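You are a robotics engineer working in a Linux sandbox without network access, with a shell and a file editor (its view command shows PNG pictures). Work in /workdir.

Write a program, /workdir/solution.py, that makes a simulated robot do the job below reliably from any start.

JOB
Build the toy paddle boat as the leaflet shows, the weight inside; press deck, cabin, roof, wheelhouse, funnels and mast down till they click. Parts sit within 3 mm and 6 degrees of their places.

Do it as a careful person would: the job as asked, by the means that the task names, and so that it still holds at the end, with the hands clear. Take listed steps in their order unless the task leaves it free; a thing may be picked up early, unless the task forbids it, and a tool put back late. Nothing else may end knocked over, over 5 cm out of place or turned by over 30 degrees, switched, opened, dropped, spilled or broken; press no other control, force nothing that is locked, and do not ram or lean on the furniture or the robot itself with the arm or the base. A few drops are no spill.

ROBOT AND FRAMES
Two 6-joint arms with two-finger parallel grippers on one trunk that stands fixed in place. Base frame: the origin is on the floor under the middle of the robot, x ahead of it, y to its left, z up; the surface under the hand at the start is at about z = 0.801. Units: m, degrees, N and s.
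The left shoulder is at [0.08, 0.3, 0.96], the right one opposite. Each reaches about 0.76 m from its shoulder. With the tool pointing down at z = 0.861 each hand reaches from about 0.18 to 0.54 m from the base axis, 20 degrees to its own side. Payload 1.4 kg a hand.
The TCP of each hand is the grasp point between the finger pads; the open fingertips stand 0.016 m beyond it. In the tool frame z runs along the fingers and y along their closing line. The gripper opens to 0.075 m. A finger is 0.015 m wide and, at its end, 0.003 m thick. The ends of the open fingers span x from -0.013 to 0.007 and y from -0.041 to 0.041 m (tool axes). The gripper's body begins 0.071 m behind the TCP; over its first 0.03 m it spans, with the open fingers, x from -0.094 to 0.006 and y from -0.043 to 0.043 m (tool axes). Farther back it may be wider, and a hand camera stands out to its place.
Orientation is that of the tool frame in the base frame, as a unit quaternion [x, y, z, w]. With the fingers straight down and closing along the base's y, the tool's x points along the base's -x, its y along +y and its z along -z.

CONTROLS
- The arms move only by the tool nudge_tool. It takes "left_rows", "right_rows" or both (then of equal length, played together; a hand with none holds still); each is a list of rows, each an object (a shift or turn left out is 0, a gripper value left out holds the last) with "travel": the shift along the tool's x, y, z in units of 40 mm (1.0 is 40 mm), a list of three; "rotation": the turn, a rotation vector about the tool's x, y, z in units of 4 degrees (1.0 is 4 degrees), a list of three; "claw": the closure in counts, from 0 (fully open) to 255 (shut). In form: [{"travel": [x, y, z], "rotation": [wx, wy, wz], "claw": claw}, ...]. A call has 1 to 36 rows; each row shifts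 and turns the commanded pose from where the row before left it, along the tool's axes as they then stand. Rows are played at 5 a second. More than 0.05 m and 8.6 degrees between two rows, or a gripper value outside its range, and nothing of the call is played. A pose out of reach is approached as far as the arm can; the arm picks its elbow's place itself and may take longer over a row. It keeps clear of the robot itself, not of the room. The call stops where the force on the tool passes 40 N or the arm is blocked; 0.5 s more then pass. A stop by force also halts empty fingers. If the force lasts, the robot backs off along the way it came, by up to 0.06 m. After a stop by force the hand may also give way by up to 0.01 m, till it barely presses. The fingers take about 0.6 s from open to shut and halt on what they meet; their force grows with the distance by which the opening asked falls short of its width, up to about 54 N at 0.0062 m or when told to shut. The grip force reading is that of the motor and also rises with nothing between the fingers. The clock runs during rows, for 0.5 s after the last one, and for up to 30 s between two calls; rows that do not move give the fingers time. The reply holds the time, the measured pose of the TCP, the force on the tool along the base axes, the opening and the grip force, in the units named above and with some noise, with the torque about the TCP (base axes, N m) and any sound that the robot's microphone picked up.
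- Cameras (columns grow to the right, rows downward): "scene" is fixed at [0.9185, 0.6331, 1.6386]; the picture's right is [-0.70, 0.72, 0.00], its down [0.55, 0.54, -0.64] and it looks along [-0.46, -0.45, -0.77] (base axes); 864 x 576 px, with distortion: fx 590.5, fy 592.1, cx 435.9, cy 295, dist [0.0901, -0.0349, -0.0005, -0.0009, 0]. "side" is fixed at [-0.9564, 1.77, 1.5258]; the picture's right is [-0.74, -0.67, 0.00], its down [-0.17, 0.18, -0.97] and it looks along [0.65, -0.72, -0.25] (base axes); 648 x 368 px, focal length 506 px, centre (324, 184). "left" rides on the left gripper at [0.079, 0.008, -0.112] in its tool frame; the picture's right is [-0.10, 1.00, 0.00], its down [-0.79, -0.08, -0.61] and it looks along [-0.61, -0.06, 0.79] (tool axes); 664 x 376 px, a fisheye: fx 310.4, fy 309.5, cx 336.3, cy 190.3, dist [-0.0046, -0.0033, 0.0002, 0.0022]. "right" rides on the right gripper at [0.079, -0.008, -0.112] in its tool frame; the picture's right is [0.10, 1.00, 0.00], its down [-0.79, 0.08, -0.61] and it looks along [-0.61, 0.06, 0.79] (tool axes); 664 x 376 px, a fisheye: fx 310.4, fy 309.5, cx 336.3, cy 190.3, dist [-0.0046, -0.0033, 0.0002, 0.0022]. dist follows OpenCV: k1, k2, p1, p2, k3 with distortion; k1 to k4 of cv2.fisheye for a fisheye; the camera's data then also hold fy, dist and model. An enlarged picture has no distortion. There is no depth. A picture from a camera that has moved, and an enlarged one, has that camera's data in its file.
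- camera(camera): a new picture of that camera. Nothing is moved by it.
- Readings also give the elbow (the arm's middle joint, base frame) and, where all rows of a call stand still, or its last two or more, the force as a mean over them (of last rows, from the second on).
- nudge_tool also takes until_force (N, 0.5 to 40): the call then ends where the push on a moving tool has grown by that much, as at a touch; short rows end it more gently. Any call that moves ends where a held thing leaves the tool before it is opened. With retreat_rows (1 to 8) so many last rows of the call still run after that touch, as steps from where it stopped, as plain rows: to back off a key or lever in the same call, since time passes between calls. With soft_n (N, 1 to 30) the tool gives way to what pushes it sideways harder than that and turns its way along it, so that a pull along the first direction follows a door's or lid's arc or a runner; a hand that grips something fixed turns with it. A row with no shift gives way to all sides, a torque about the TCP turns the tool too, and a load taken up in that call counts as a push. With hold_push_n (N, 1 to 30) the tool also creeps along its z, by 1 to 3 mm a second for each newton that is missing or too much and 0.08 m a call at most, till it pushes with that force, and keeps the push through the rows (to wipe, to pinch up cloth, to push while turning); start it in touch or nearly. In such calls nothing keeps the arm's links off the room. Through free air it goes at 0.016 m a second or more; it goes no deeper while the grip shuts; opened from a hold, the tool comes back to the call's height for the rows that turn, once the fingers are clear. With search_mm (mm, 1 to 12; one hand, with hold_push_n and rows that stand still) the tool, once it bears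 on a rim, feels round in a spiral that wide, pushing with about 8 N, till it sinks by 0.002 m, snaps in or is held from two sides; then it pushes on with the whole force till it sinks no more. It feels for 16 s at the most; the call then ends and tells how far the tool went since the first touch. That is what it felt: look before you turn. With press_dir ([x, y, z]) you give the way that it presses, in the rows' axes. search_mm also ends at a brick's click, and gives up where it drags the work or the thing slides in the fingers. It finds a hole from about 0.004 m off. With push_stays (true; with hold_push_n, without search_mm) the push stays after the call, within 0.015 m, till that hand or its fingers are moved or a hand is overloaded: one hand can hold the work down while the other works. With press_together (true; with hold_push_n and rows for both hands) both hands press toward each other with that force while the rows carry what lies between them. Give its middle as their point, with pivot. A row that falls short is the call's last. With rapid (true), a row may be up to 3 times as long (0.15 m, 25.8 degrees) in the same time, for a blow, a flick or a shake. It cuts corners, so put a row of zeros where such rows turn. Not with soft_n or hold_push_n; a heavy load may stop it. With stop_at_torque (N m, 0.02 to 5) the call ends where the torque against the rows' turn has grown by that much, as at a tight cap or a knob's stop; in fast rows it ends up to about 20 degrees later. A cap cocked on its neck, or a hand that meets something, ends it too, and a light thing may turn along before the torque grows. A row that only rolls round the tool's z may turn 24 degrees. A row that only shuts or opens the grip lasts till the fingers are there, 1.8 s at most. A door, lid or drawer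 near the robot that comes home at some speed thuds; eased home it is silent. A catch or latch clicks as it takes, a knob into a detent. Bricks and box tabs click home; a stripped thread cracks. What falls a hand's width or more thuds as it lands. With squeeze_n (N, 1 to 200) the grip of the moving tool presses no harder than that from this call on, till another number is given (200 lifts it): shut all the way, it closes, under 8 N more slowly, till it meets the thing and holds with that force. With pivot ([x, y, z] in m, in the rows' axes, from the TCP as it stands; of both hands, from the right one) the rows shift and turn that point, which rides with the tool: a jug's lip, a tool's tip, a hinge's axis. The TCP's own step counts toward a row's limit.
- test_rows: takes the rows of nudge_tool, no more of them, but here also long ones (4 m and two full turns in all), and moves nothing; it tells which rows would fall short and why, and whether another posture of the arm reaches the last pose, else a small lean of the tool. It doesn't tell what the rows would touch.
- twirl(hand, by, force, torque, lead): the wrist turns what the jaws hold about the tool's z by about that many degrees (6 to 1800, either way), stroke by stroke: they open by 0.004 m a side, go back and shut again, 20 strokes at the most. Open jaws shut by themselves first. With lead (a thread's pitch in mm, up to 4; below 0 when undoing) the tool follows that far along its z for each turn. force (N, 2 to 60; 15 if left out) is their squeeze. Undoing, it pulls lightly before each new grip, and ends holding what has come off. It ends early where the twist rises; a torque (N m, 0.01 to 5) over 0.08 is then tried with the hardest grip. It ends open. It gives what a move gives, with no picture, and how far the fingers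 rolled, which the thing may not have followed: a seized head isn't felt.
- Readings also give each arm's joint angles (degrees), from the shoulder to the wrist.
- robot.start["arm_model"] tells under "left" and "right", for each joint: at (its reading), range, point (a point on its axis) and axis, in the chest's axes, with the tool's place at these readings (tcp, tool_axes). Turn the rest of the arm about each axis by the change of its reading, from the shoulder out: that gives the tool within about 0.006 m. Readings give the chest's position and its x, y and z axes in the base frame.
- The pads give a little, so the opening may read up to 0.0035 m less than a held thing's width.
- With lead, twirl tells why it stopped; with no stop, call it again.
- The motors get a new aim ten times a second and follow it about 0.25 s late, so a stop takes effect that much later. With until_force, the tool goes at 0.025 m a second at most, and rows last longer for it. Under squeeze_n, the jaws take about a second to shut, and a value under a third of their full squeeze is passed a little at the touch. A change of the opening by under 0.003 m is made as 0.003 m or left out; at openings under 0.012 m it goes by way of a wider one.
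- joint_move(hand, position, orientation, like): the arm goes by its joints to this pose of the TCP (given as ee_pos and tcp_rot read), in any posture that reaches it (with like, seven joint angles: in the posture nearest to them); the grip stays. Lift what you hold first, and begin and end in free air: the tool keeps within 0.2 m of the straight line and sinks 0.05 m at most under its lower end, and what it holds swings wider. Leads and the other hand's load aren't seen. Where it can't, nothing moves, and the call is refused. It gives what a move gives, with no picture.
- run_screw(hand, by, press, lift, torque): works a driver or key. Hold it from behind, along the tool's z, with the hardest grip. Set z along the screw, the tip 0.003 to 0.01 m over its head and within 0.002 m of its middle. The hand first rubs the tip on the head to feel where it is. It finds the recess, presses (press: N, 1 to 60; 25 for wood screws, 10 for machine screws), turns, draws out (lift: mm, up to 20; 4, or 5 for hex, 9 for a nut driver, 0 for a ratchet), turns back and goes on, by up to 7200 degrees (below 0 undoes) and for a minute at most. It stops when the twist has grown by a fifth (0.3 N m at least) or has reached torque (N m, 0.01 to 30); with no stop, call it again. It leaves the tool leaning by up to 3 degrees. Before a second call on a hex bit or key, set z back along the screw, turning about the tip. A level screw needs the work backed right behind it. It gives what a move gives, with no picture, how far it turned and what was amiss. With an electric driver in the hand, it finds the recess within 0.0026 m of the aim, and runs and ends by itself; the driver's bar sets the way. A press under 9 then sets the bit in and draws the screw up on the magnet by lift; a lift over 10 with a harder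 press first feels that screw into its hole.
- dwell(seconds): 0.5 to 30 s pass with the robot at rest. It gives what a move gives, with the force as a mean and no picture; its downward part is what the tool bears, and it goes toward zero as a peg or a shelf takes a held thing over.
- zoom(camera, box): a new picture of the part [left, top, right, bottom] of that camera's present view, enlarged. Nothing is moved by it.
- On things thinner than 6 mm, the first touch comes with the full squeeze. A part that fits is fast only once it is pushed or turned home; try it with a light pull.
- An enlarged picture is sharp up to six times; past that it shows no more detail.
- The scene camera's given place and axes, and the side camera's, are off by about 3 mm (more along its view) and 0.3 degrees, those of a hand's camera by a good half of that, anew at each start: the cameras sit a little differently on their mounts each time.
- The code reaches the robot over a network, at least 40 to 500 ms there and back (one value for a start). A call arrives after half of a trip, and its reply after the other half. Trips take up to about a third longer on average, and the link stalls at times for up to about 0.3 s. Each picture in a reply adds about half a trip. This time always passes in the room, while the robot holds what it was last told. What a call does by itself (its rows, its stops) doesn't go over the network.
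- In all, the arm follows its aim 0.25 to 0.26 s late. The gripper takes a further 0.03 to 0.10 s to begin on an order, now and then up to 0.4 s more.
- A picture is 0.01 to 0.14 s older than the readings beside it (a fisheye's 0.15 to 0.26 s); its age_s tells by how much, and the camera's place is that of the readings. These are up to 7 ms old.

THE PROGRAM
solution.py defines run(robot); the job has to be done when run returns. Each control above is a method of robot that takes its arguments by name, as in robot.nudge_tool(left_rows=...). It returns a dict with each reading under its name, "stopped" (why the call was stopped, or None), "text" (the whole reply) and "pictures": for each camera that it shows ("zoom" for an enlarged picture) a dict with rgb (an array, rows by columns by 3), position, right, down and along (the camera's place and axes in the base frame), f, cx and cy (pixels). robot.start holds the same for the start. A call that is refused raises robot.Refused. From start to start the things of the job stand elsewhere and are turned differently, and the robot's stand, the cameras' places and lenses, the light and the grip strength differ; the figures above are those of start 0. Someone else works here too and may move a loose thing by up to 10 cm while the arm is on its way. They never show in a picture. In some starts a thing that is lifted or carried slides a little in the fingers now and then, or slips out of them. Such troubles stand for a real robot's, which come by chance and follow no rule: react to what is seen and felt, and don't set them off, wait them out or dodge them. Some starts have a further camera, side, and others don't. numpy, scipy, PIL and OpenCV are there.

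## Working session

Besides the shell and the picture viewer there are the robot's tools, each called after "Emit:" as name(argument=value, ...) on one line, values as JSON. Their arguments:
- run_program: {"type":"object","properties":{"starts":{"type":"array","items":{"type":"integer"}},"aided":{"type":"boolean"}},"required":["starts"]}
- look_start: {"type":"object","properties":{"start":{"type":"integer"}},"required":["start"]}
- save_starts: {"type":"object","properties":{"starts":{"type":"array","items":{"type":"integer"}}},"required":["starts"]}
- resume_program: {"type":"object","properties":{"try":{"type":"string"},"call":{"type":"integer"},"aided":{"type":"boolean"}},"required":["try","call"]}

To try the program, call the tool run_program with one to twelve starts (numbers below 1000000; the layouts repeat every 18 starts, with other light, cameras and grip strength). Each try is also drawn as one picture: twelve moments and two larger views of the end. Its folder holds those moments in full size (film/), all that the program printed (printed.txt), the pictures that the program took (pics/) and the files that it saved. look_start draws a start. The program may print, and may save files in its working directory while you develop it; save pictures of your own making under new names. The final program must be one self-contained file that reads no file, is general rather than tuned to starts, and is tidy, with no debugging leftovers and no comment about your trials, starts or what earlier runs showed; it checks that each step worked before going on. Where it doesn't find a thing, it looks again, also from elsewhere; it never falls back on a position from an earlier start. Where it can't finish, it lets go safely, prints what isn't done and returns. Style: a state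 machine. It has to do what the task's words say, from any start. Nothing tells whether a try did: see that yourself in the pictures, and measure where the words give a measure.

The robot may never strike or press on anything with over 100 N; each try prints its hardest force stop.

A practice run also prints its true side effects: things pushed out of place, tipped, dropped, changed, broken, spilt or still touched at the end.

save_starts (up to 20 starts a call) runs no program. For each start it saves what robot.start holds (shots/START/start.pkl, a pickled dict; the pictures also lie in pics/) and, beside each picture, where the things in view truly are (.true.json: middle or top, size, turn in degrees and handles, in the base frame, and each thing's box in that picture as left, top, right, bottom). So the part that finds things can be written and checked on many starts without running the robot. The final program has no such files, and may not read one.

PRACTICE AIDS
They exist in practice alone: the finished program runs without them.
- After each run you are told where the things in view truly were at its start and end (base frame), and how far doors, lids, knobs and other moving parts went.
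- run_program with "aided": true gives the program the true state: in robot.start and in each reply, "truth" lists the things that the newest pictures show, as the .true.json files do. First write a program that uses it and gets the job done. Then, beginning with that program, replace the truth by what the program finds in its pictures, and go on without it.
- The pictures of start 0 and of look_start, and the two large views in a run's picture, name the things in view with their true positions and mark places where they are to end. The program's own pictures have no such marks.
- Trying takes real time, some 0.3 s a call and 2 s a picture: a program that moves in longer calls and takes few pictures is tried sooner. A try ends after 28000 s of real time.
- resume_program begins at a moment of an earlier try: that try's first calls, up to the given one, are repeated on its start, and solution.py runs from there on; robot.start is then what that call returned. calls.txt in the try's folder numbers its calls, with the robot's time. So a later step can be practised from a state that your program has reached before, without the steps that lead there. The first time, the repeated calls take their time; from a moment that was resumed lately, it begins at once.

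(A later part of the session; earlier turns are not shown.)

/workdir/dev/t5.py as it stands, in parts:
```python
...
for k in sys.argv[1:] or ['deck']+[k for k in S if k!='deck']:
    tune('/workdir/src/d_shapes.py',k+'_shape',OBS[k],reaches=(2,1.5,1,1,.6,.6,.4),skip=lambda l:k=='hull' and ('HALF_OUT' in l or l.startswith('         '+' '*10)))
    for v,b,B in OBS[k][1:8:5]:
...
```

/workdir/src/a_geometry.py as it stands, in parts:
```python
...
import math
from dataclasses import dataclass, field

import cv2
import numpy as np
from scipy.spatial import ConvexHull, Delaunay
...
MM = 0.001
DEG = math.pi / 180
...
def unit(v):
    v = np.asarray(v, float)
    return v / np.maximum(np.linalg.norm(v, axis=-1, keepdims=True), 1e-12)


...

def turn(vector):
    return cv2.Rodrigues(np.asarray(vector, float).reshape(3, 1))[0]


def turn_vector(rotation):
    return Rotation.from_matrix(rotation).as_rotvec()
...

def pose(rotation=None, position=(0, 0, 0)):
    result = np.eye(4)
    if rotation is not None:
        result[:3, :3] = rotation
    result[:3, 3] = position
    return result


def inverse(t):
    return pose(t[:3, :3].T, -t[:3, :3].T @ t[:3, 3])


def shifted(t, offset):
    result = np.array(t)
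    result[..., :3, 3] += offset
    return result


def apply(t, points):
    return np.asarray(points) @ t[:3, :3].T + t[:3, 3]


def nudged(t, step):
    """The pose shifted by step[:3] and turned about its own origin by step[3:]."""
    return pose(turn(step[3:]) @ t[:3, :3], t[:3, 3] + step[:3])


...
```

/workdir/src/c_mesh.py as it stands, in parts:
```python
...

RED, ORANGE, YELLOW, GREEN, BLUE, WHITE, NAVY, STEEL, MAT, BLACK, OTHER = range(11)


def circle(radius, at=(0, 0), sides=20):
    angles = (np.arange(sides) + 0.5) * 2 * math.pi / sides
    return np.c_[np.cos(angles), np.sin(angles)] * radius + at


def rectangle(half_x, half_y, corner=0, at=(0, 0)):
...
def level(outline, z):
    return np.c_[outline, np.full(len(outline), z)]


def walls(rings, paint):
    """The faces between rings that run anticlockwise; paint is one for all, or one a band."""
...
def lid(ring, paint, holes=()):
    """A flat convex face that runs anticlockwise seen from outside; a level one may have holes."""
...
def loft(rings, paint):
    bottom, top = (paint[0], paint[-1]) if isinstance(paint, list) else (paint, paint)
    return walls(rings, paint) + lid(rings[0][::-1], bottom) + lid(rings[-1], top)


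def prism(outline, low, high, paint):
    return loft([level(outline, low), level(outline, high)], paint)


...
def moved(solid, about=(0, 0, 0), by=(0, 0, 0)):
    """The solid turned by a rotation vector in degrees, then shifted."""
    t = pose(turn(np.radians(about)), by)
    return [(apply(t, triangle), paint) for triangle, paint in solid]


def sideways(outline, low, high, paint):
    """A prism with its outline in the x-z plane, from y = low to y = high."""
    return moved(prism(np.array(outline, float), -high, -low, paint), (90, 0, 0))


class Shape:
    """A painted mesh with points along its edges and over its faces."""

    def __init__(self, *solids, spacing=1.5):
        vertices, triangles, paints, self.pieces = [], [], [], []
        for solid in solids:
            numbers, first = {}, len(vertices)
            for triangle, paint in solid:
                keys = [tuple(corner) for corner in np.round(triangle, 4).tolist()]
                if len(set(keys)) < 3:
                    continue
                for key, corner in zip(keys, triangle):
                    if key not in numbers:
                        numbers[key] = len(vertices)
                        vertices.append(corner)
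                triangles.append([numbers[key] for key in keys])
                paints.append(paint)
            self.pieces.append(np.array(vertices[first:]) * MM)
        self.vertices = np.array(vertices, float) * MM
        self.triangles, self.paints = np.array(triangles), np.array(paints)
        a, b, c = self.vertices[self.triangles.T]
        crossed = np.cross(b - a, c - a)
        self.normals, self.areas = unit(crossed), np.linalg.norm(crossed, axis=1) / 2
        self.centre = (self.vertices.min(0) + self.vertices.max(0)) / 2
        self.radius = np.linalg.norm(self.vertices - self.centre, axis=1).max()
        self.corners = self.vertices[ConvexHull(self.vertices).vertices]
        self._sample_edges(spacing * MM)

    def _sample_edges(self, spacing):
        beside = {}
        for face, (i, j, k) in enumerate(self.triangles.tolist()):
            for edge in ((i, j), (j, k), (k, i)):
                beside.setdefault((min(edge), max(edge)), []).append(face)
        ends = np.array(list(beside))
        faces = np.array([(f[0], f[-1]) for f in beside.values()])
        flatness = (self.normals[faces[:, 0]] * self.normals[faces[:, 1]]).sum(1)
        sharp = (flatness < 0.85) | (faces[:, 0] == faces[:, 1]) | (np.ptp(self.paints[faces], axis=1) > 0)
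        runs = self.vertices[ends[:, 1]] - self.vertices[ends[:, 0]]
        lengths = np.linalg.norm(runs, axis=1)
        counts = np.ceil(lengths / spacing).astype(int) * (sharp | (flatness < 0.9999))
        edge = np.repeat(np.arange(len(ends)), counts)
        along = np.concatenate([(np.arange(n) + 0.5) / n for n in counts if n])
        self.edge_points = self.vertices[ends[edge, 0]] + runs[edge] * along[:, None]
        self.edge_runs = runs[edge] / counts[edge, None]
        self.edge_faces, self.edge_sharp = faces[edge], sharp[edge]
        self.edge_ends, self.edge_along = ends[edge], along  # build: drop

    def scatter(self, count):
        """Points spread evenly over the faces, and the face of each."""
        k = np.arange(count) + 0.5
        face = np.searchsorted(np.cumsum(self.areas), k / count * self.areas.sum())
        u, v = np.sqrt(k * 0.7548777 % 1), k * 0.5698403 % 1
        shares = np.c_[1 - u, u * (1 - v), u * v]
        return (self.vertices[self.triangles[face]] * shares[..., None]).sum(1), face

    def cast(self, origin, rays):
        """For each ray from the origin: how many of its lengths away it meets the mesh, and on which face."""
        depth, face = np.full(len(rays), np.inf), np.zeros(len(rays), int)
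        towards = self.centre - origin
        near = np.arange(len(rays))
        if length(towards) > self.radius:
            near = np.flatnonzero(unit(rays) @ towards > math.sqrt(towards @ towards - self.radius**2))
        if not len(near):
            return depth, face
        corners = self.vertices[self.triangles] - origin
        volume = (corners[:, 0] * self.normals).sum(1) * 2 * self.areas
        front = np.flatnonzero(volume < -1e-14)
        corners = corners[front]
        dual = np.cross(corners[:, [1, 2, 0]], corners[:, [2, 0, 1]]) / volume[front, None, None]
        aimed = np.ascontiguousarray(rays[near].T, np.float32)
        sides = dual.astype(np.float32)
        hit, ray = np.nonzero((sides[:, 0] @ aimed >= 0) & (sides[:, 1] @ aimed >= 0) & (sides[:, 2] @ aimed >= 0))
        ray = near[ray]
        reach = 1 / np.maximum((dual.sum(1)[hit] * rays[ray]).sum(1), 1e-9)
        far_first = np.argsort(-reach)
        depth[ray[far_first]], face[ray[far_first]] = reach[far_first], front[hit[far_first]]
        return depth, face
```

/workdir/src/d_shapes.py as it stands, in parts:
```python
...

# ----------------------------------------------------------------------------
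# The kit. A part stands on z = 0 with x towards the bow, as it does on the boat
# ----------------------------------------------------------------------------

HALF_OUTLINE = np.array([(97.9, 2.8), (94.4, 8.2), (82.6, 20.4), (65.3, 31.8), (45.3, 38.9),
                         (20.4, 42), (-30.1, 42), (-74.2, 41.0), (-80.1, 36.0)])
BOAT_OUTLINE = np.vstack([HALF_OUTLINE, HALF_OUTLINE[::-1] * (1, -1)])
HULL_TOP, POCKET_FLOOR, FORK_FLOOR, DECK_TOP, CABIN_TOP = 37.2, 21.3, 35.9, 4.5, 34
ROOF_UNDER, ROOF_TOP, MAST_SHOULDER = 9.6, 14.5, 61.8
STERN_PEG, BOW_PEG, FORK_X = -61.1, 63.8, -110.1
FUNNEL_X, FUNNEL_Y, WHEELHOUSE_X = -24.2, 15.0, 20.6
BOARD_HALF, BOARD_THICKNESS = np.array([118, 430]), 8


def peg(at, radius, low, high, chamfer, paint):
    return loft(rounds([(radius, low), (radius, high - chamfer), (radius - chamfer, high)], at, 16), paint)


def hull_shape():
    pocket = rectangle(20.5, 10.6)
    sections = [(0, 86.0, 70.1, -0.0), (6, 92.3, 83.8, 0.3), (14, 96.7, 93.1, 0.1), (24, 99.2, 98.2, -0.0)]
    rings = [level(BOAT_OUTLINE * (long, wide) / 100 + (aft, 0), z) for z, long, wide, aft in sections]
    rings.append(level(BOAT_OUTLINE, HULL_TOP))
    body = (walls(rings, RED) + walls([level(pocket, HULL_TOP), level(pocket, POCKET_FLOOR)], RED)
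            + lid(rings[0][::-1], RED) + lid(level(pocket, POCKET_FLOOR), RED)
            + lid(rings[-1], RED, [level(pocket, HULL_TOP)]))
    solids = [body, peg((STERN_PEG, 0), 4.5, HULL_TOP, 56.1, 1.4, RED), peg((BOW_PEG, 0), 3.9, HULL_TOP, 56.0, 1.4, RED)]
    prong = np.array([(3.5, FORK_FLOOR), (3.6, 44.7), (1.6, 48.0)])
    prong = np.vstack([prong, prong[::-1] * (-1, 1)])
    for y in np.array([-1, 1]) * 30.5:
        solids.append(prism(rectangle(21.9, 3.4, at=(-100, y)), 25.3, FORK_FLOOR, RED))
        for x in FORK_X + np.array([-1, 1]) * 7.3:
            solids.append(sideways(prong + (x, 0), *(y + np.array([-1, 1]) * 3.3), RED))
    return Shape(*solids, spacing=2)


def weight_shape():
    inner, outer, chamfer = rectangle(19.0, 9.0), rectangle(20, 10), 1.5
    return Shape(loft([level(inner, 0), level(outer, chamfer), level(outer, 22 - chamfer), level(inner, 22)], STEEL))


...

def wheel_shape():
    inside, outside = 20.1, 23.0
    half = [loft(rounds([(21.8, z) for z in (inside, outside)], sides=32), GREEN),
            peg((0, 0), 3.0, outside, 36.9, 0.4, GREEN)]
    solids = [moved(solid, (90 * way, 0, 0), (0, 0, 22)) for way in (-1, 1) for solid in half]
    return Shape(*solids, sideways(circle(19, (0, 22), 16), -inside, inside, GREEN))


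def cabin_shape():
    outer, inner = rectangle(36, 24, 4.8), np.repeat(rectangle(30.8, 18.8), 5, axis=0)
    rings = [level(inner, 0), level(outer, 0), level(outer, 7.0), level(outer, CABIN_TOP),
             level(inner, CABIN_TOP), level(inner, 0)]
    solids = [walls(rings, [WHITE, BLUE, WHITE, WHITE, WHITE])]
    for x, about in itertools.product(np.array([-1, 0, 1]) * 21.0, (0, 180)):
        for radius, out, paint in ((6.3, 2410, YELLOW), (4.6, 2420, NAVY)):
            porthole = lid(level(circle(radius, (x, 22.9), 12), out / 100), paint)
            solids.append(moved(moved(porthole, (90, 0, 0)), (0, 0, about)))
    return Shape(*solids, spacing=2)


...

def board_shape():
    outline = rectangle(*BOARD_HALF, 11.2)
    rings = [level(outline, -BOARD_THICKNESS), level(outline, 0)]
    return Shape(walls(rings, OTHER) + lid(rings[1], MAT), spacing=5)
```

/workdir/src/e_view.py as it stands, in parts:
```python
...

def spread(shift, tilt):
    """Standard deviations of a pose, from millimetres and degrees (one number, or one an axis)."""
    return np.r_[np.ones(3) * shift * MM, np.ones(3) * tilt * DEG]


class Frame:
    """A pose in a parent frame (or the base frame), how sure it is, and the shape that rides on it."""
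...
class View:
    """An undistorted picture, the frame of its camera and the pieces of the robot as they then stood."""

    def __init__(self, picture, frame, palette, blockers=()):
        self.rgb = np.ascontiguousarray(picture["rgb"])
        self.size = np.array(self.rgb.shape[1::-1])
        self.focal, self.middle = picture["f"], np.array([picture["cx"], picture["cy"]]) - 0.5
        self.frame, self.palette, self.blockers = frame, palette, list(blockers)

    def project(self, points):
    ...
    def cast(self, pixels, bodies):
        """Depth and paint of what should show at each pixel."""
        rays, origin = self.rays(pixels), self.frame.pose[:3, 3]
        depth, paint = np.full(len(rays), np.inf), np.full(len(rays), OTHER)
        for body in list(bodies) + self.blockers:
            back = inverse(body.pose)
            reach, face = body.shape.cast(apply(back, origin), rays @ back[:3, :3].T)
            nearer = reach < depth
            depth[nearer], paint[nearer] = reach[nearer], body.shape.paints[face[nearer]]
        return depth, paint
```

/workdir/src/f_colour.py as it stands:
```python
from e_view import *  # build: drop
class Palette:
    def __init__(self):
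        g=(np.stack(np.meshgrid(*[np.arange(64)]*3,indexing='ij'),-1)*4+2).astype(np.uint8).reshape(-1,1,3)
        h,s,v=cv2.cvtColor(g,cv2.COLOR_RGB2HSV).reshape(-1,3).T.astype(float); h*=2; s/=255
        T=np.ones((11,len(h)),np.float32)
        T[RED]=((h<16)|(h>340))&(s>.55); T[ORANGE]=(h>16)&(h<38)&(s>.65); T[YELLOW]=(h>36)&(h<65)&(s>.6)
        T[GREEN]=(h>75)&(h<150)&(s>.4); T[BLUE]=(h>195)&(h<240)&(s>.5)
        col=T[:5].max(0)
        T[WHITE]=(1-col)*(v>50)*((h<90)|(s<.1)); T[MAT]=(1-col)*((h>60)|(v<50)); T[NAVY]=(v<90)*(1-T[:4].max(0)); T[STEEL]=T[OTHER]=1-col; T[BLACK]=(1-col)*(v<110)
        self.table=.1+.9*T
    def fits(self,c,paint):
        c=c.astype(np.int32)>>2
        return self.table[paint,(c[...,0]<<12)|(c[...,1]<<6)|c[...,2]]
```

View /workdir/v/a.png

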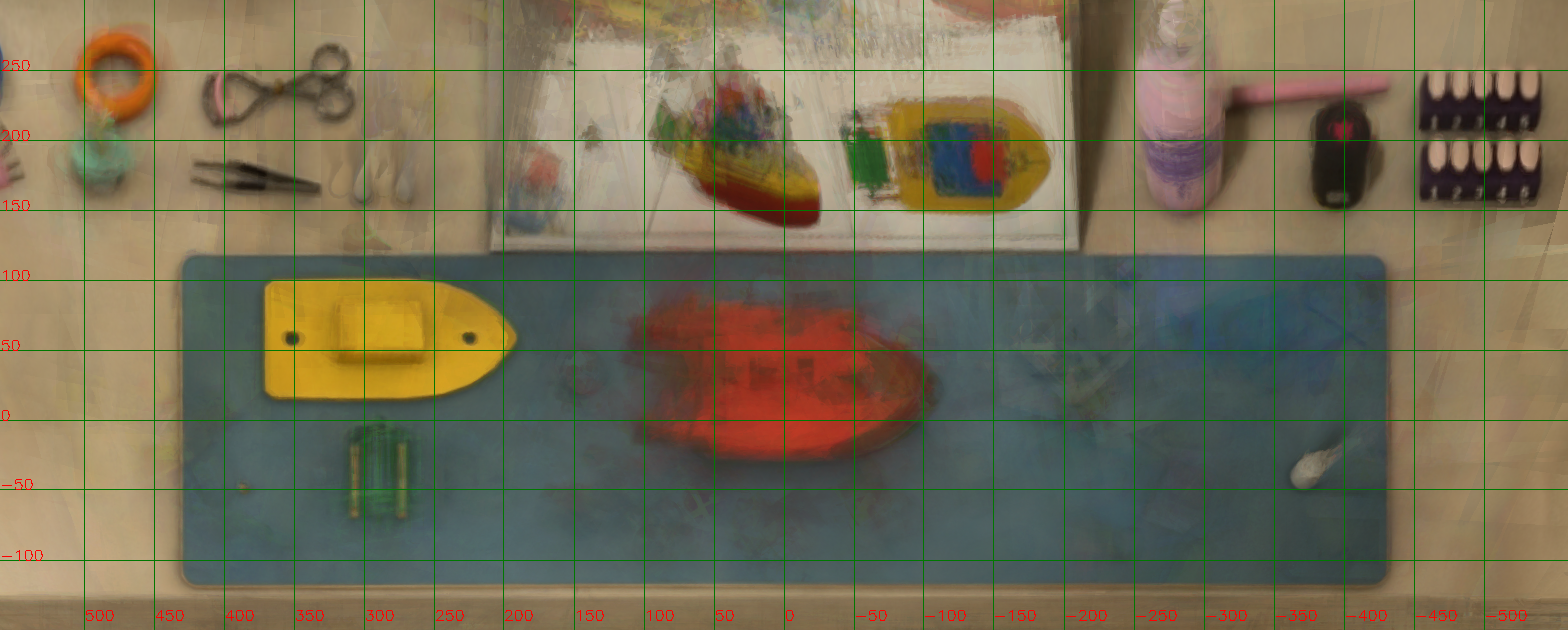

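```bash
cd /workdir && mkdir -p old && cp -r src old/src1 && cp -r dev old/dev1 && python - <<'EOF'
import re
p='/workdir/src/a_geometry.py'; s=open(p).read()
s=s.replace("from dataclasses import dataclass, field\n","from dataclasses import dataclass\nfrom enum import Enum, auto\nfrom functools import cached_property\n")
s=s.replace('''def turn(vector):
    return cv2.Rodrigues(np.asarray(vector, float).reshape(3, 1))[0]
''','''def turn(vector):
    if np.ndim(vector) > 1:
        return Rotation.from_rotvec(vector).as_matrix()
    return cv2.Rodrigues(np.asarray(vector, float).reshape(3, 1))[0]
''')
s=s.replace('''    result = np.eye(4)
    if rotation is not None:
        result[:3, :3] = rotation
    result[:3, 3] = position
    return result
''','''    result = np.zeros(np.broadcast_shapes(np.shape(rotation)[:-2], np.shape(position)[:-1]) + (4, 4))
    result[..., :3, :3] = np.eye(3) if rotation is None else rotation
    result[..., :3, 3] = position
    result[..., 3, 3] = 1
    return result
''')
s=s.replace('''    return pose(t[:3, :3].T, -t[:3, :3].T @ t[:3, 3])
''','''    back = t[..., :3, :3].swapaxes(-1, -2)
    return pose(back, -(back @ t[..., :3, 3:])[..., 0])
''')
s=s.replace('''    result = np.array(t)
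    result[..., :3, 3] += offset
    return result
''','''    return pose(t[..., :3, :3], t[..., :3, 3] + offset)
''')
s=s.replace('''def apply(t, points):
    return np.asarray(points) @ t[:3, :3].T + t[:3, 3]
''','''def apply(t, points):
    """Points moved by one pose, or a list of points moved by each of many poses."""
    origin = t[:3, 3] if t.ndim == 2 else t[..., None, :3, 3]
    return np.asarray(points) @ t[..., :3, :3].swapaxes(-1, -2) + origin
''')
s=s.replace("pose(turn(step[3:]) @ t[:3, :3], t[:3, 3] + step[:3])","pose(turn(step[..., 3:]) @ t[..., :3, :3], t[..., :3, 3] + step[..., :3])")
s+='''

def spread(shift, tilt):
    """A step, or the standard deviations of a pose, from millimetres and degrees (one number, or one an axis)."""
    return np.r_[np.ones(3) * shift * MM, np.ones(3) * tilt * DEG]
'''
open(p,'w').write(s)

p='/workdir/src/c_mesh.py'; s=open(p).read()
s=s.replace("RED, ORANGE, YELLOW, GREEN, BLUE, WHITE, NAVY, STEEL, MAT, BLACK, OTHER = range(11)","RED, ORANGE, YELLOW, GREEN, BLUE, WHITE, NAVY, STEEL, MAT, BLACK, BEIGE, OTHER = range(12)")
s=s.replace('''    """A painted mesh with points along its edges and over its faces."""

    def __init__(self, *solids, spacing=1.5):
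        vertices, triangles, paints, self.pieces = [], [], [], []
        for solid in solids:''','''    """A painted mesh with points along its edges and over its faces. A filler is a rough solid without edges."""

    def __init__(self, *solids, fillers=(), spacing=1.5):
        vertices, triangles, paints, self.pieces = [], [], [], []
        for solid in (*solids, *fillers):''')
s=s.replace("self._sample_edges(spacing * MM)","self._sample_edges(spacing * MM, sum(map(len, self.pieces[:len(solids)])))")
s=s.replace("def _sample_edges(self, spacing):","def _sample_edges(self, spacing, first_filler):")
s=s.replace("* (sharp | (flatness < 0.9999))","* (sharp | (flatness < 0.9999)) * (ends[:, 0] < first_filler)")
s=s.replace("for n in counts if n])","for n in counts])")
s=s.replace('''    def cast(self, origin, rays):''','''    @cached_property
    def skin(self):
        """Points over the faces and along the sharp edges, dense enough to keep a finger off."""
        return np.vstack([self.scatter(int(self.areas.sum() / (6 * MM) ** 2))[0], self.edge_points[self.edge_sharp][::2]])

    @cached_property
    def patches(self):
        """Points of equal area with their paints, and how much of each shows from each of DIRECTIONS."""
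        points, faces = self.scatter(300)
        shown = np.maximum(DIRECTIONS @ self.normals[faces].T, 0)
        for eye, row in zip(self.centre + 8 * self.radius * DIRECTIONS, shown):
            row[row > 0] *= self.cast(eye, points[row > 0] - eye)[0] > 0.9998
        return points, self.paints[faces], shown * self.areas.sum() / len(points)

    @cached_property
    def planes(self):
        """The planes round each piece's convex hull, one piece after the other, and where each piece begins."""
        planes = [np.unique(ConvexHull(piece).equations.round(5), axis=0) for piece in self.pieces]
        return np.vstack(planes).astype(np.float32), np.cumsum([0] + [len(p) for p in planes[:-1]])

    def gap(self, points):
        """Roughly how far the nearest of the points is from the shape; below zero inside it."""
        low, high = self.corners.min(0) - FAR, self.corners.max(0) + FAR
        points = points[((points > low) & (points < high)).all(1)].astype(np.float32)
        planes, starts = self.planes
        heights = planes[:, :3] @ points.T + planes[:, 3:]
        return float(min(piece.max(0).min(initial=FAR) for piece in np.split(heights, starts[1:])))

    def cast(self, origin, rays):''')
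s=s.replace('''

def circle(radius''','''FAR = 0.025


def directions(count):
    """Unit vectors spread evenly over the sphere."""
    k = np.arange(count) + 0.5
    height, angle = 1 - 2 * k / count, k * math.pi * (3 - math.sqrt(5))
    return np.c_[np.sqrt(1 - height**2) * np.cos(angle), np.sqrt(1 - height**2) * np.sin(angle), height]


DIRECTIONS = directions(120)


def circle(radius''',1)
open(p,'w').write(s)

p='/workdir/src/d_shapes.py'; s=open(p).read()
s=s.replace("37.2, 21.3, 35.9, 4.5, 34","36.2, 20.3, 35.0, 4.5, 34").replace("56.1, 1.4","55, 1.4").replace("56.0, 1.4","55, 1.4").replace("44.7), (1.6, 48.0)","43.7), (1.6, 47.0)").replace("25.3, FORK","24.3, FORK")
a=s.index("def wheel_shape"); b=s.index("def cabin_shape")
s=s[:a]+'''def wheel_shape():
    """The wheel lies about its own origin, with the axle along z."""
    inside, outside = 20.1, 23.0
    half = [prism(circle(21.8, sides=32), inside, outside, GREEN), peg((0, 0), 3.0, outside, 36.9, 0.4, GREEN)]
    paddles = prism(circle(19, sides=16), -inside, inside, GREEN)
    return Shape(*half, *[moved(solid, (180, 0, 0)) for solid in half], fillers=[paddles])


'''+s[b:]
a=s.index("def board_shape")
s=s[:a]+'''# ----------------------------------------------------------------------------
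# The work place, in the axes of the board's top: x to the back, y to the left
# ----------------------------------------------------------------------------

def block(x, y, z, paint):
    """A box between the limits given for each axis."""
    return prism(np.array([(x[1], y[1]), (x[0], y[1]), (x[0], y[0]), (x[1], y[0])]), *z, paint)


def board_shape():
    outline = rectangle(*BOARD_HALF, 11.2)
    rim = walls([level(outline, -BOARD_THICKNESS), level(outline, 0)], OTHER)
    return Shape(lid(level(outline, 0), MAT), fillers=[rim], spacing=5)


def fittings_shape():
    """The two rails and the pin that are fixed to the board."""
    rails = [block((-69, -11), (y - 3, y + 3), (0, 7), BEIGE) for y in (273, 307)]
    return Shape(*rails, prism(circle(3, (-50, 387), 8), 0, 13, BEIGE))


def backdrop_shape():
    """The room kept free for the leaflet on its stand and for whatever stands behind the board."""
    leaflet = sideways([(120, -8), (500, -8), (500, 270), (310, 270), (120, 6)], -213, 213, OTHER)
    return Shape(leaflet, block((149, 500), (-318, 318), (-8, 90), OTHER), block((152, 500), (-800, 800), (-8, 35), OTHER),
                 block((280, 500), (-800, 800), (-8, 200), OTHER), spacing=100)


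# ----------------------------------------------------------------------------
# The hand, in tool axes
# ----------------------------------------------------------------------------

def finger_shape(way):
    """The finger on the side of +y (way 1) or -y (way -1), with its pad at y = 0."""
    sections = [(-66, -88, 6.5, 3.6, 31.0), (-58, -88, 6.5, 3.4, 30.0), (-40, -57, 6.4, 2.0, 20.0),
                (-12.0, -30, 6.2, 0.3, 7.0), (13.0, -7.0, 6.0, 0.1, 2.5), (14.5, -5.5, 4.5, 0.2, 2.0)]
    rings = [level(np.array([(front, out), (back, out), (back, pad), (front, pad)])[::way] * (1, way), z)
             for z, back, front, pad, out in sections]
    return Shape(loft(rings[:3], BLACK), loft(rings[2:4], BLACK), loft(rings[3:], BLACK))


def palm_shape():
    camera = moved(block((-11, 11), (-20, 20), (-11, 11), BLACK), (0, -38, 0), (79, 0, -112))
    return Shape(block((-94, 7), (-54, 54), (-104, -64), BLACK), prism(circle(33, (-44, 0), 10), -205, -104, BLACK),
                 block((-20, 70), (-13, 13), (-120, -108), BLACK), camera, spacing=6)
'''
open(p,'w').write(s)
EOF
rm src/e_view.py src/f_colour.py
cat > src/e_colour.py <<'EOF'
from d_shapes import *  # build: drop


# ----------------------------------------------------------------------------
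# Colours. A tint is the logarithm of red and of blue over green, with the picture balanced on the mat
# ----------------------------------------------------------------------------

MAT_COLOUR = np.array([76, 92, 92], np.float32)
TINT_LOW, TINT_STEP, TINT_COUNT = np.array([(-1.6, -2.8, 2.0), (0.025, 0.03, 0.25), (160, 128, 16)], np.float32)

# Paint, palest tint, deepest tint, how far a tint may lie off the line between them, range of brightness
SHADES = [(RED, (0.5, -0.08), (2.2, -0.9), 0.15, (15, 400)),
          (ORANGE, (0.52, -0.7), (0.8, -2.6), 0.09, (25, 400)),
          (YELLOW, (0.16, -0.7), (0.36, -2.8), 0.1, (30, 400)),
          (GREEN, (-0.25, -0.33), (-1.4, -1.5), 0.12, (10, 400)),
          (BLUE, (-0.3, 0.25), (-1.4, 0.75), 0.09, (20, 400)),
          (WHITE, (0.0, -0.06), (0.09, -0.2), 0.04, (60, 400)),
          (NAVY, (-0.1, 0.1), (0.08, -0.1), 0.08, (0, 55)),
          (STEEL, (0.03, -0.08), (0.13, -0.24), 0.045, (40, 140)),
          (STEEL, (-0.18, 0.05), (0.25, -0.42), 0.05, (20, 60)),
          (MAT, (-0.21, 0.05), (-0.14, -0.06), 0.045, (30, 180)),
          (BLACK, (0.0, -0.05), (0.16, -0.25), 0.06, (0, 75)),
          (BEIGE, (0.15, -0.27), (0.3, -0.5), 0.045, (50, 400))]


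def tints(colours):
    logs = np.log(colours + np.float32(8))
    red, green, blue = logs[..., 0], logs[..., 1], logs[..., 2]
    return red - green, blue - green, np.maximum(np.maximum(red, green), blue)


def colour_codes(colours):
    """Each colour's column in LIKENESS."""
    code = 0
    for value, low, step, count in zip(tints(colours), TINT_LOW, TINT_STEP, TINT_COUNT):
        code = code * int(count) + np.clip((value - low) / step, 0, count - 1).astype(np.int32)
    return code


def likeness_table():
    """For each paint and colour code, from 0 to 1, how well they agree."""
    red, blue, bright = [low + step * (np.arange(count) + 0.5) for low, step, count in zip(TINT_LOW, TINT_STEP, TINT_COUNT)]
    tint = np.stack(np.meshgrid(red, blue, indexing="ij"), -1)
    table = np.zeros((OTHER + 1, *TINT_COUNT.astype(int)), np.float32)
    for paint, pale, deep, width, limits in SHADES:
        line, (darkest, brightest) = np.subtract(deep, pale), np.log(np.add(limits, 8))
        along = np.clip((tint - pale) @ line / (line @ line), 0, 1)
        off = ((tint - pale - along[..., None] * line) ** 2).sum(-1, keepdims=True) / (width**2 + 2 / np.exp(2 * bright))
        beyond = (bright - np.clip(bright, darkest, brightest)) / 0.3
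        table[paint] = np.maximum(table[paint], (1 + (off + beyond**2) / 4) ** -2)
    table /= np.maximum(table.max(0), 0.25)
    table[OTHER] = 1 - table[:WHITE].max(0)
    return table.reshape(len(table), -1)


LIKENESS = likeness_table()
GROUND_LIKENESS = np.maximum(np.maximum(LIKENESS[MAT], LIKENESS[BEIGE]), 0.3)


def balance(rgb):
    """The gains that give the mat in this picture its usual colour."""
    colours = rgb[::6, ::6].reshape(-1, 3)
    red, blue, bright = tints(colours)
    mat = colours[(red < -0.08) & (red > -0.33) & (abs(blue) < 0.16) & (bright > 3.6)]
    if len(mat) < 150:
        return np.ones(3, np.float32)
    gain = MAT_COLOUR / np.median(mat, 0).astype(np.float32)
    return gain * np.clip(gain[1], 0.7, 1.4) / gain[1]
EOF
cat > src/f_view.py <<'EOF'
from e_colour import *  # build: drop


# ----------------------------------------------------------------------------
# Frames, what is believed about them, and camera views
# ----------------------------------------------------------------------------

class Frame:
    """A pose in a parent frame (or in the world), and the shape that rides on it."""

    def __init__(self, local, parent=None, shape=None):
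        self.local, self.parent, self.shape = local, parent, shape

    @property
    def pose(self):
        return self.local if self.parent is None else self.parent.pose @ self.local

    @property
    def centre(self):
        return apply(self.pose, self.shape.centre)

    def lineage(self):
        return [self] + (self.parent.lineage() if self.parent else [])

    def put(self, where, parent):
        self.local, self.parent = where if parent is None else inverse(parent.pose) @ where, parent


class Belief:
    """The joint covariance of the steps (in its parent's axes) by which each of some frames may be off."""

    def __init__(self):
        self.slots, self.covariance = {}, np.zeros((0, 0))

    def reset(self, frame, sigma, sources=None):
        """Give the frame an error of its own, on top of the errors of the sources times their gains."""
        if frame not in self.slots:
            self.slots[frame] = len(self.covariance) + np.arange(6)
            self.covariance = np.pad(self.covariance, (0, 6))
        change = np.eye(len(self.covariance))
        change[self.slots[frame]] = 0
        for source, gain in (sources or {}).items():
            change[np.ix_(self.slots[frame], self.slots[source])] = gain
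        self.covariance = change @ self.covariance @ change.T
        self.loosen(frame, sigma)

    def loosen(self, frame, sigma, gain=np.eye(6)):
        self.covariance[np.ix_(self.slots[frame], self.slots[frame])] += gain * sigma**2 @ gain.T

    def save(self):
        return [frame.local for frame in self.slots], self.covariance.copy()

    def restore(self, saved):
        for frame, local in zip(self.slots, saved[0]):
            frame.local = local
        self.covariance = saved[1].copy()


def camera_pose(picture):
    axes = np.array([picture["right"], picture["down"], picture["along"]], float).T
    return pose(Rotation.from_matrix(axes).as_matrix(), picture["position"])


class View:
    """An undistorted picture, the frame of its camera and the pieces of the robot as they then stood."""

    def __init__(self, picture, frame, blockers):
        self.rgb = np.ascontiguousarray(picture["rgb"])
        self.size, self.gain = np.array(self.rgb.shape[1::-1]), balance(self.rgb)
        self.focal, self.middle = picture["f"], np.array([picture["cx"], picture["cy"]]) - 0.5
        self.frame, self.blockers = frame, blockers
        self.codes = colour_codes(cv2.GaussianBlur(self.rgb, (3, 3), 0.7) * self.gain)
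        self.open = np.ones(self.codes.shape, np.uint8)

    @property
    def eye(self):
        return self.frame.pose[:3, 3]

    def freeze(self):
        """Cut the view loose from the arms, so that it stays right when they move on."""
        self.frame = Frame(self.frame.pose)
        self.blockers = [Frame(blocker.pose, shape=blocker.shape) for blocker in self.blockers]
        return self

    def project(self, points):
        """Pixels and depths of points in the world."""
        local = apply(inverse(self.frame.pose), points)
        depth = np.maximum(local[..., 2], 5 * MM)
        return local[..., :2] * (self.focal / depth)[..., None] + self.middle, depth

    def rays(self, pixels):
        """Directions in the world, each of depth one."""
        flat = (np.asarray(pixels) - self.middle) / self.focal
        return np.concatenate([flat, np.ones_like(flat[..., :1])], -1) @ self.frame.pose[:3, :3].T

    def holds(self, pixels, margin=0):
        return ((pixels >= margin) & (pixels <= self.size - 1 - margin)).all(-1)

    def cast(self, pixels, bodies):
        """Depth and paint of what should show at each pixel."""
        return cast(self.eye, self.rays(pixels), list(bodies) + self.blockers)

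    def mask(self, bodies):
        """Mark the pixels that are taken up neither by these bodies nor by the robot."""
        self.open[:] = 0
        self.open[1:-1, 1:-1] = 1
        for body in list(bodies) + self.blockers:
            for piece in body.shape.pieces:
                pixels, depth = self.project(apply(body.pose, piece))
                if depth.max() > 0.03:
                    cv2.fillConvexPoly(self.open, cv2.convexHull(pixels.round().astype(np.int32)), 0)

    def sample(self, points):
        """Colour code, openness (0 or 1) and depth where points in the world show."""
        pixels, depth = self.project(points)
        pixels = np.clip(pixels + 0.5, 0, self.size - 1).astype(np.int32)
        index = pixels[..., 1] * self.size[0] + pixels[..., 0]
        return self.codes.take(index), self.open.take(index), depth


def cast(origin, rays, bodies):
    """For each ray: how many of its lengths away it meets the first of the bodies, and the paint there."""
    depth, paint = np.full(len(rays), np.inf), np.full(len(rays), OTHER)
    for body in bodies:
        back = inverse(body.pose)
        reach, face = body.shape.cast(apply(back, origin), rays @ back[:3, :3].T)
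        nearer = reach < depth
        depth[nearer], paint[nearer] = reach[nearer], body.shape.paints[face[nearer]]
    return depth, paint
EOF
cat > src/g_fit.py <<'EOF'
from f_view import *  # build: drop


# ----------------------------------------------------------------------------
# Fitting the edges of the models to pictures
# ----------------------------------------------------------------------------

FINEST_REACH = 0.5 * MM


class Outline:
    """The edges of one body that should show in one view, and where the picture has them."""

    def __init__(self, view, body, bodies):
        self.view, self.body = view, body
        shape = body.shape
        eye = apply(inverse(body.pose), view.eye)
        facing = (shape.normals @ eye > shape.offsets)[shape.edge_faces]
        self.index = np.flatnonzero((facing[:, 0] != facing[:, 1]) | (facing[:, 0] & shape.edge_sharp))
        pixels, depth, across, run = self.place()
        keep = np.flatnonzero(view.holds(pixels, 4) & (depth > 0.03))
        if len(keep):
            covered = np.cumsum(run[keep])
            keep = keep[np.diff(covered // max(3, covered[-1] / 200), prepend=0) > 0]
            pixels, aside = pixels[keep], 0.4 * across[keep]
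            reach, paint = view.cast(np.vstack([pixels - aside, pixels + aside]), bodies)
            reach, paint = reach.reshape(2, -1), paint.reshape(2, -1)
            shown = reach.max(0) > depth[keep] - MM
            keep, self.paints = keep[shown], paint[:, shown]
            self.border = (self.paints[0] != self.paints[1]) | (self.paints[0] == STEEL)
        self.index = self.index[keep]

    def place(self):
        """Pixel, depth, unit normal and length in pixels of each piece of edge."""
        where, shape = self.body.pose, self.body.shape
        self.points = apply(where, shape.edge_points[self.index])
        ends = self.points + shape.edge_runs[self.index] @ where[:3, :3].T
        (pixels, ends), (depth, _) = self.view.project(np.stack([self.points, ends]))
        return pixels, depth, unit(ends - pixels)[:, ::-1] * (1, -1), np.linalg.norm(ends - pixels, axis=1)

    def match(self, reach):
        """Look across each piece of edge, up to reach metres, for the step in colour that suits it best."""
        view = self.view
        pixels, depth, across, _ = self.place()
        self.scale = view.focal / depth
        span = max(reach * self.scale.mean(), 2.0)
        stride = max(1.0, span / 20)
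        count = int(span / stride) + 4
        steps = np.arange(-count, count + 1) * stride
        line = pixels[:, None] + steps[:, None] * across[:, None]
        strip = np.concatenate([line + k * across[:, None, ::-1] * (1, -1) for k in (-1.5, 0, 1.5)])
        colours = cv2.remap(view.rgb, strip.astype(np.float32), None, cv2.INTER_LINEAR, borderMode=cv2.BORDER_REPLICATE)
        colours = colours.reshape(3, len(pixels), -1, 3).mean(0, dtype=np.float32)
        slope = np.linalg.norm(colours[:, 2:] - colours[:, :-2], axis=2)
        before, here, after = slope[:, :-2], slope[:, 1:-1], slope[:, 2:]
        floor = 4 + 0.04 * colours[:, 2:-2].max(2)
        codes = colour_codes(colours * view.gain)
        fits = 0.1 + 0.9 * LIKENESS[self.paints[..., None], np.stack([codes[:, :-4], codes[:, 4:]])]
        merit = here**2 / (here**2 + floor**2) * fits.prod(0) * ((here >= before) & (here > after))
        nearness = 1 / (1 + (steps[2:-2] / span) ** 2)
        best = (np.arange(len(pixels)), np.argmax(merit * nearness**2 * here**0.3, 1))
        before, here, after = before[best], here[best], after[best]
        peak = np.clip((after - before) / np.maximum(4 * here - 2 * (before + after), 1e-6), -1, 1)
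        self.found = pixels + (steps[2:-2][best[1]] + stride * peak)[:, None] * across
        self.across, self.merit, self.span = across, merit[best], span
        self.trust = self.merit * np.where(self.border, 1, 0.4 if reach < 2.5 * MM else 0.05)

    def derivative(self, belief):
        """The slots of the frames that move these edges in the picture, and how far each step moves each piece."""
        _, depth, across, _ = self.place()
        camera = self.view.frame.pose
        local = apply(inverse(camera), self.points)
        pull = np.c_[across, -(across * local[:, :2]).sum(1) / depth] @ camera[:3, :3].T
        carriers, holders = self.body.lineage(), self.view.frame.lineage()
        slots, columns = [], []
        for frame in carriers + holders:
            sign = (frame in carriers) - (frame in holders)
            if sign and frame in belief.slots:
                axes = np.eye(3) if frame.parent is None else frame.parent.pose[:3, :3]
                columns += [sign * pull @ axes, sign * np.cross(self.points - frame.pose[:3, 3], pull) @ axes]
                slots.append(belief.slots[frame])
        return np.concatenate(slots), np.hstack(columns)

    def doubt(self, belief):
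        """How far the edges may lie from where they are believed, in metres."""
        slots, derivative = self.derivative(belief)
        return math.sqrt((derivative @ belief.covariance[np.ix_(slots, slots)] * derivative).sum(1).mean())

    def misses(self):
        return ((self.place()[0] - self.found) * self.across).sum(1)

    def agreement(self):
        """For each piece of edge, from 0 to 1, how well the picture shows it where it should be."""
        slack = np.maximum(0.9, 0.35 * MM * self.scale)
        return self.merit * np.exp(-0.5 * (self.misses() / slack) ** 2)


def fit(belief, views, targets, bodies):
    """Move the belief's frames till the targets' edges lie on the pictures' edges; returns the outlines."""
    stiffness = np.linalg.inv(belief.covariance)
    system, total, reaches, edges = stiffness, np.zeros(len(stiffness)), {}, []
    for stage in itertools.count():
        widest = max(reaches.values(), default=0)
        if stage > 2 and widest < FINEST_REACH:
            break
        if stage < 2 or widest > MM:
            edges = [Outline(view, body, bodies) for view in views for body in targets]
            edges = [outline for outline in edges if len(outline.index) >= 4]
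        for outline in edges:
            key = outline.view, outline.body
            reach = reaches.get(key) or 2.5 * outline.doubt(belief) * 0.55**stage
            outline.match(max(reach, FINEST_REACH))
            reaches[key] = 0.55 * reach
        for tolerance in (0.8, 0.35):
            system, slope = stiffness.copy(), stiffness @ total
            for outline in edges:
                miss, (slots, derivative) = outline.misses(), outline.derivative(belief)
                noise = ((0.3 / outline.scale) ** 2 + (0.08 * MM) ** 2) * (1 + len(miss) / 40)
                weight = outline.trust / (1 + (miss / (tolerance * outline.span)) ** 2) ** 2 / noise
                system[np.ix_(slots, slots)] += derivative.T @ (derivative * weight[:, None])
                slope[slots] += derivative.T @ (miss / outline.scale * weight)
            step = np.linalg.solve(system, -slope)
            total += step
            for frame, slot in belief.slots.items():
                frame.local = nudged(frame.local, step[slot])
    covariance = np.linalg.inv(system)
    belief.covariance = (covariance + covariance.T) / 2
    return edges


def agreement(edges, body):
    """From 0 to 1, how well the pictures bear out the body's outline."""
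    pieces = [outline.agreement()[outline.border] for outline in edges if outline.body is body]
    return sum(piece.sum() for piece in pieces) / (4 + sum(map(len, pieces)))
EOF
sed -i 's/^        self.centre = (self.vertices.min(0)/        self.offsets = (self.normals * a).sum(1)\n&/' src/c_mesh.py
cd src && python -c "
import time;t=time.time()
from g_fit import *
print(time.time()-t); s=hull_shape(); t=time.time(); s.patches; print(time.time()-t,len(s.skin)); f=finger_shape(1); g=finger_shape(-1); p=palm_shape(); print(len(f.planes[0]),len(p.planes[0]),f.gap(np.array([[0,-.001,0.]])),g.gap(np.array([[0,-.001,0.]])), backdrop_shape().gap(np.array([[.11,0,0.]])),board_shape().edge_points.shape)"
```

```text
0.9679656028747559
0.05185842514038086 1945
27 30 0.0011999700218439102 -0.0007999700028449297 0.009999997913837433 (438, 3)
```

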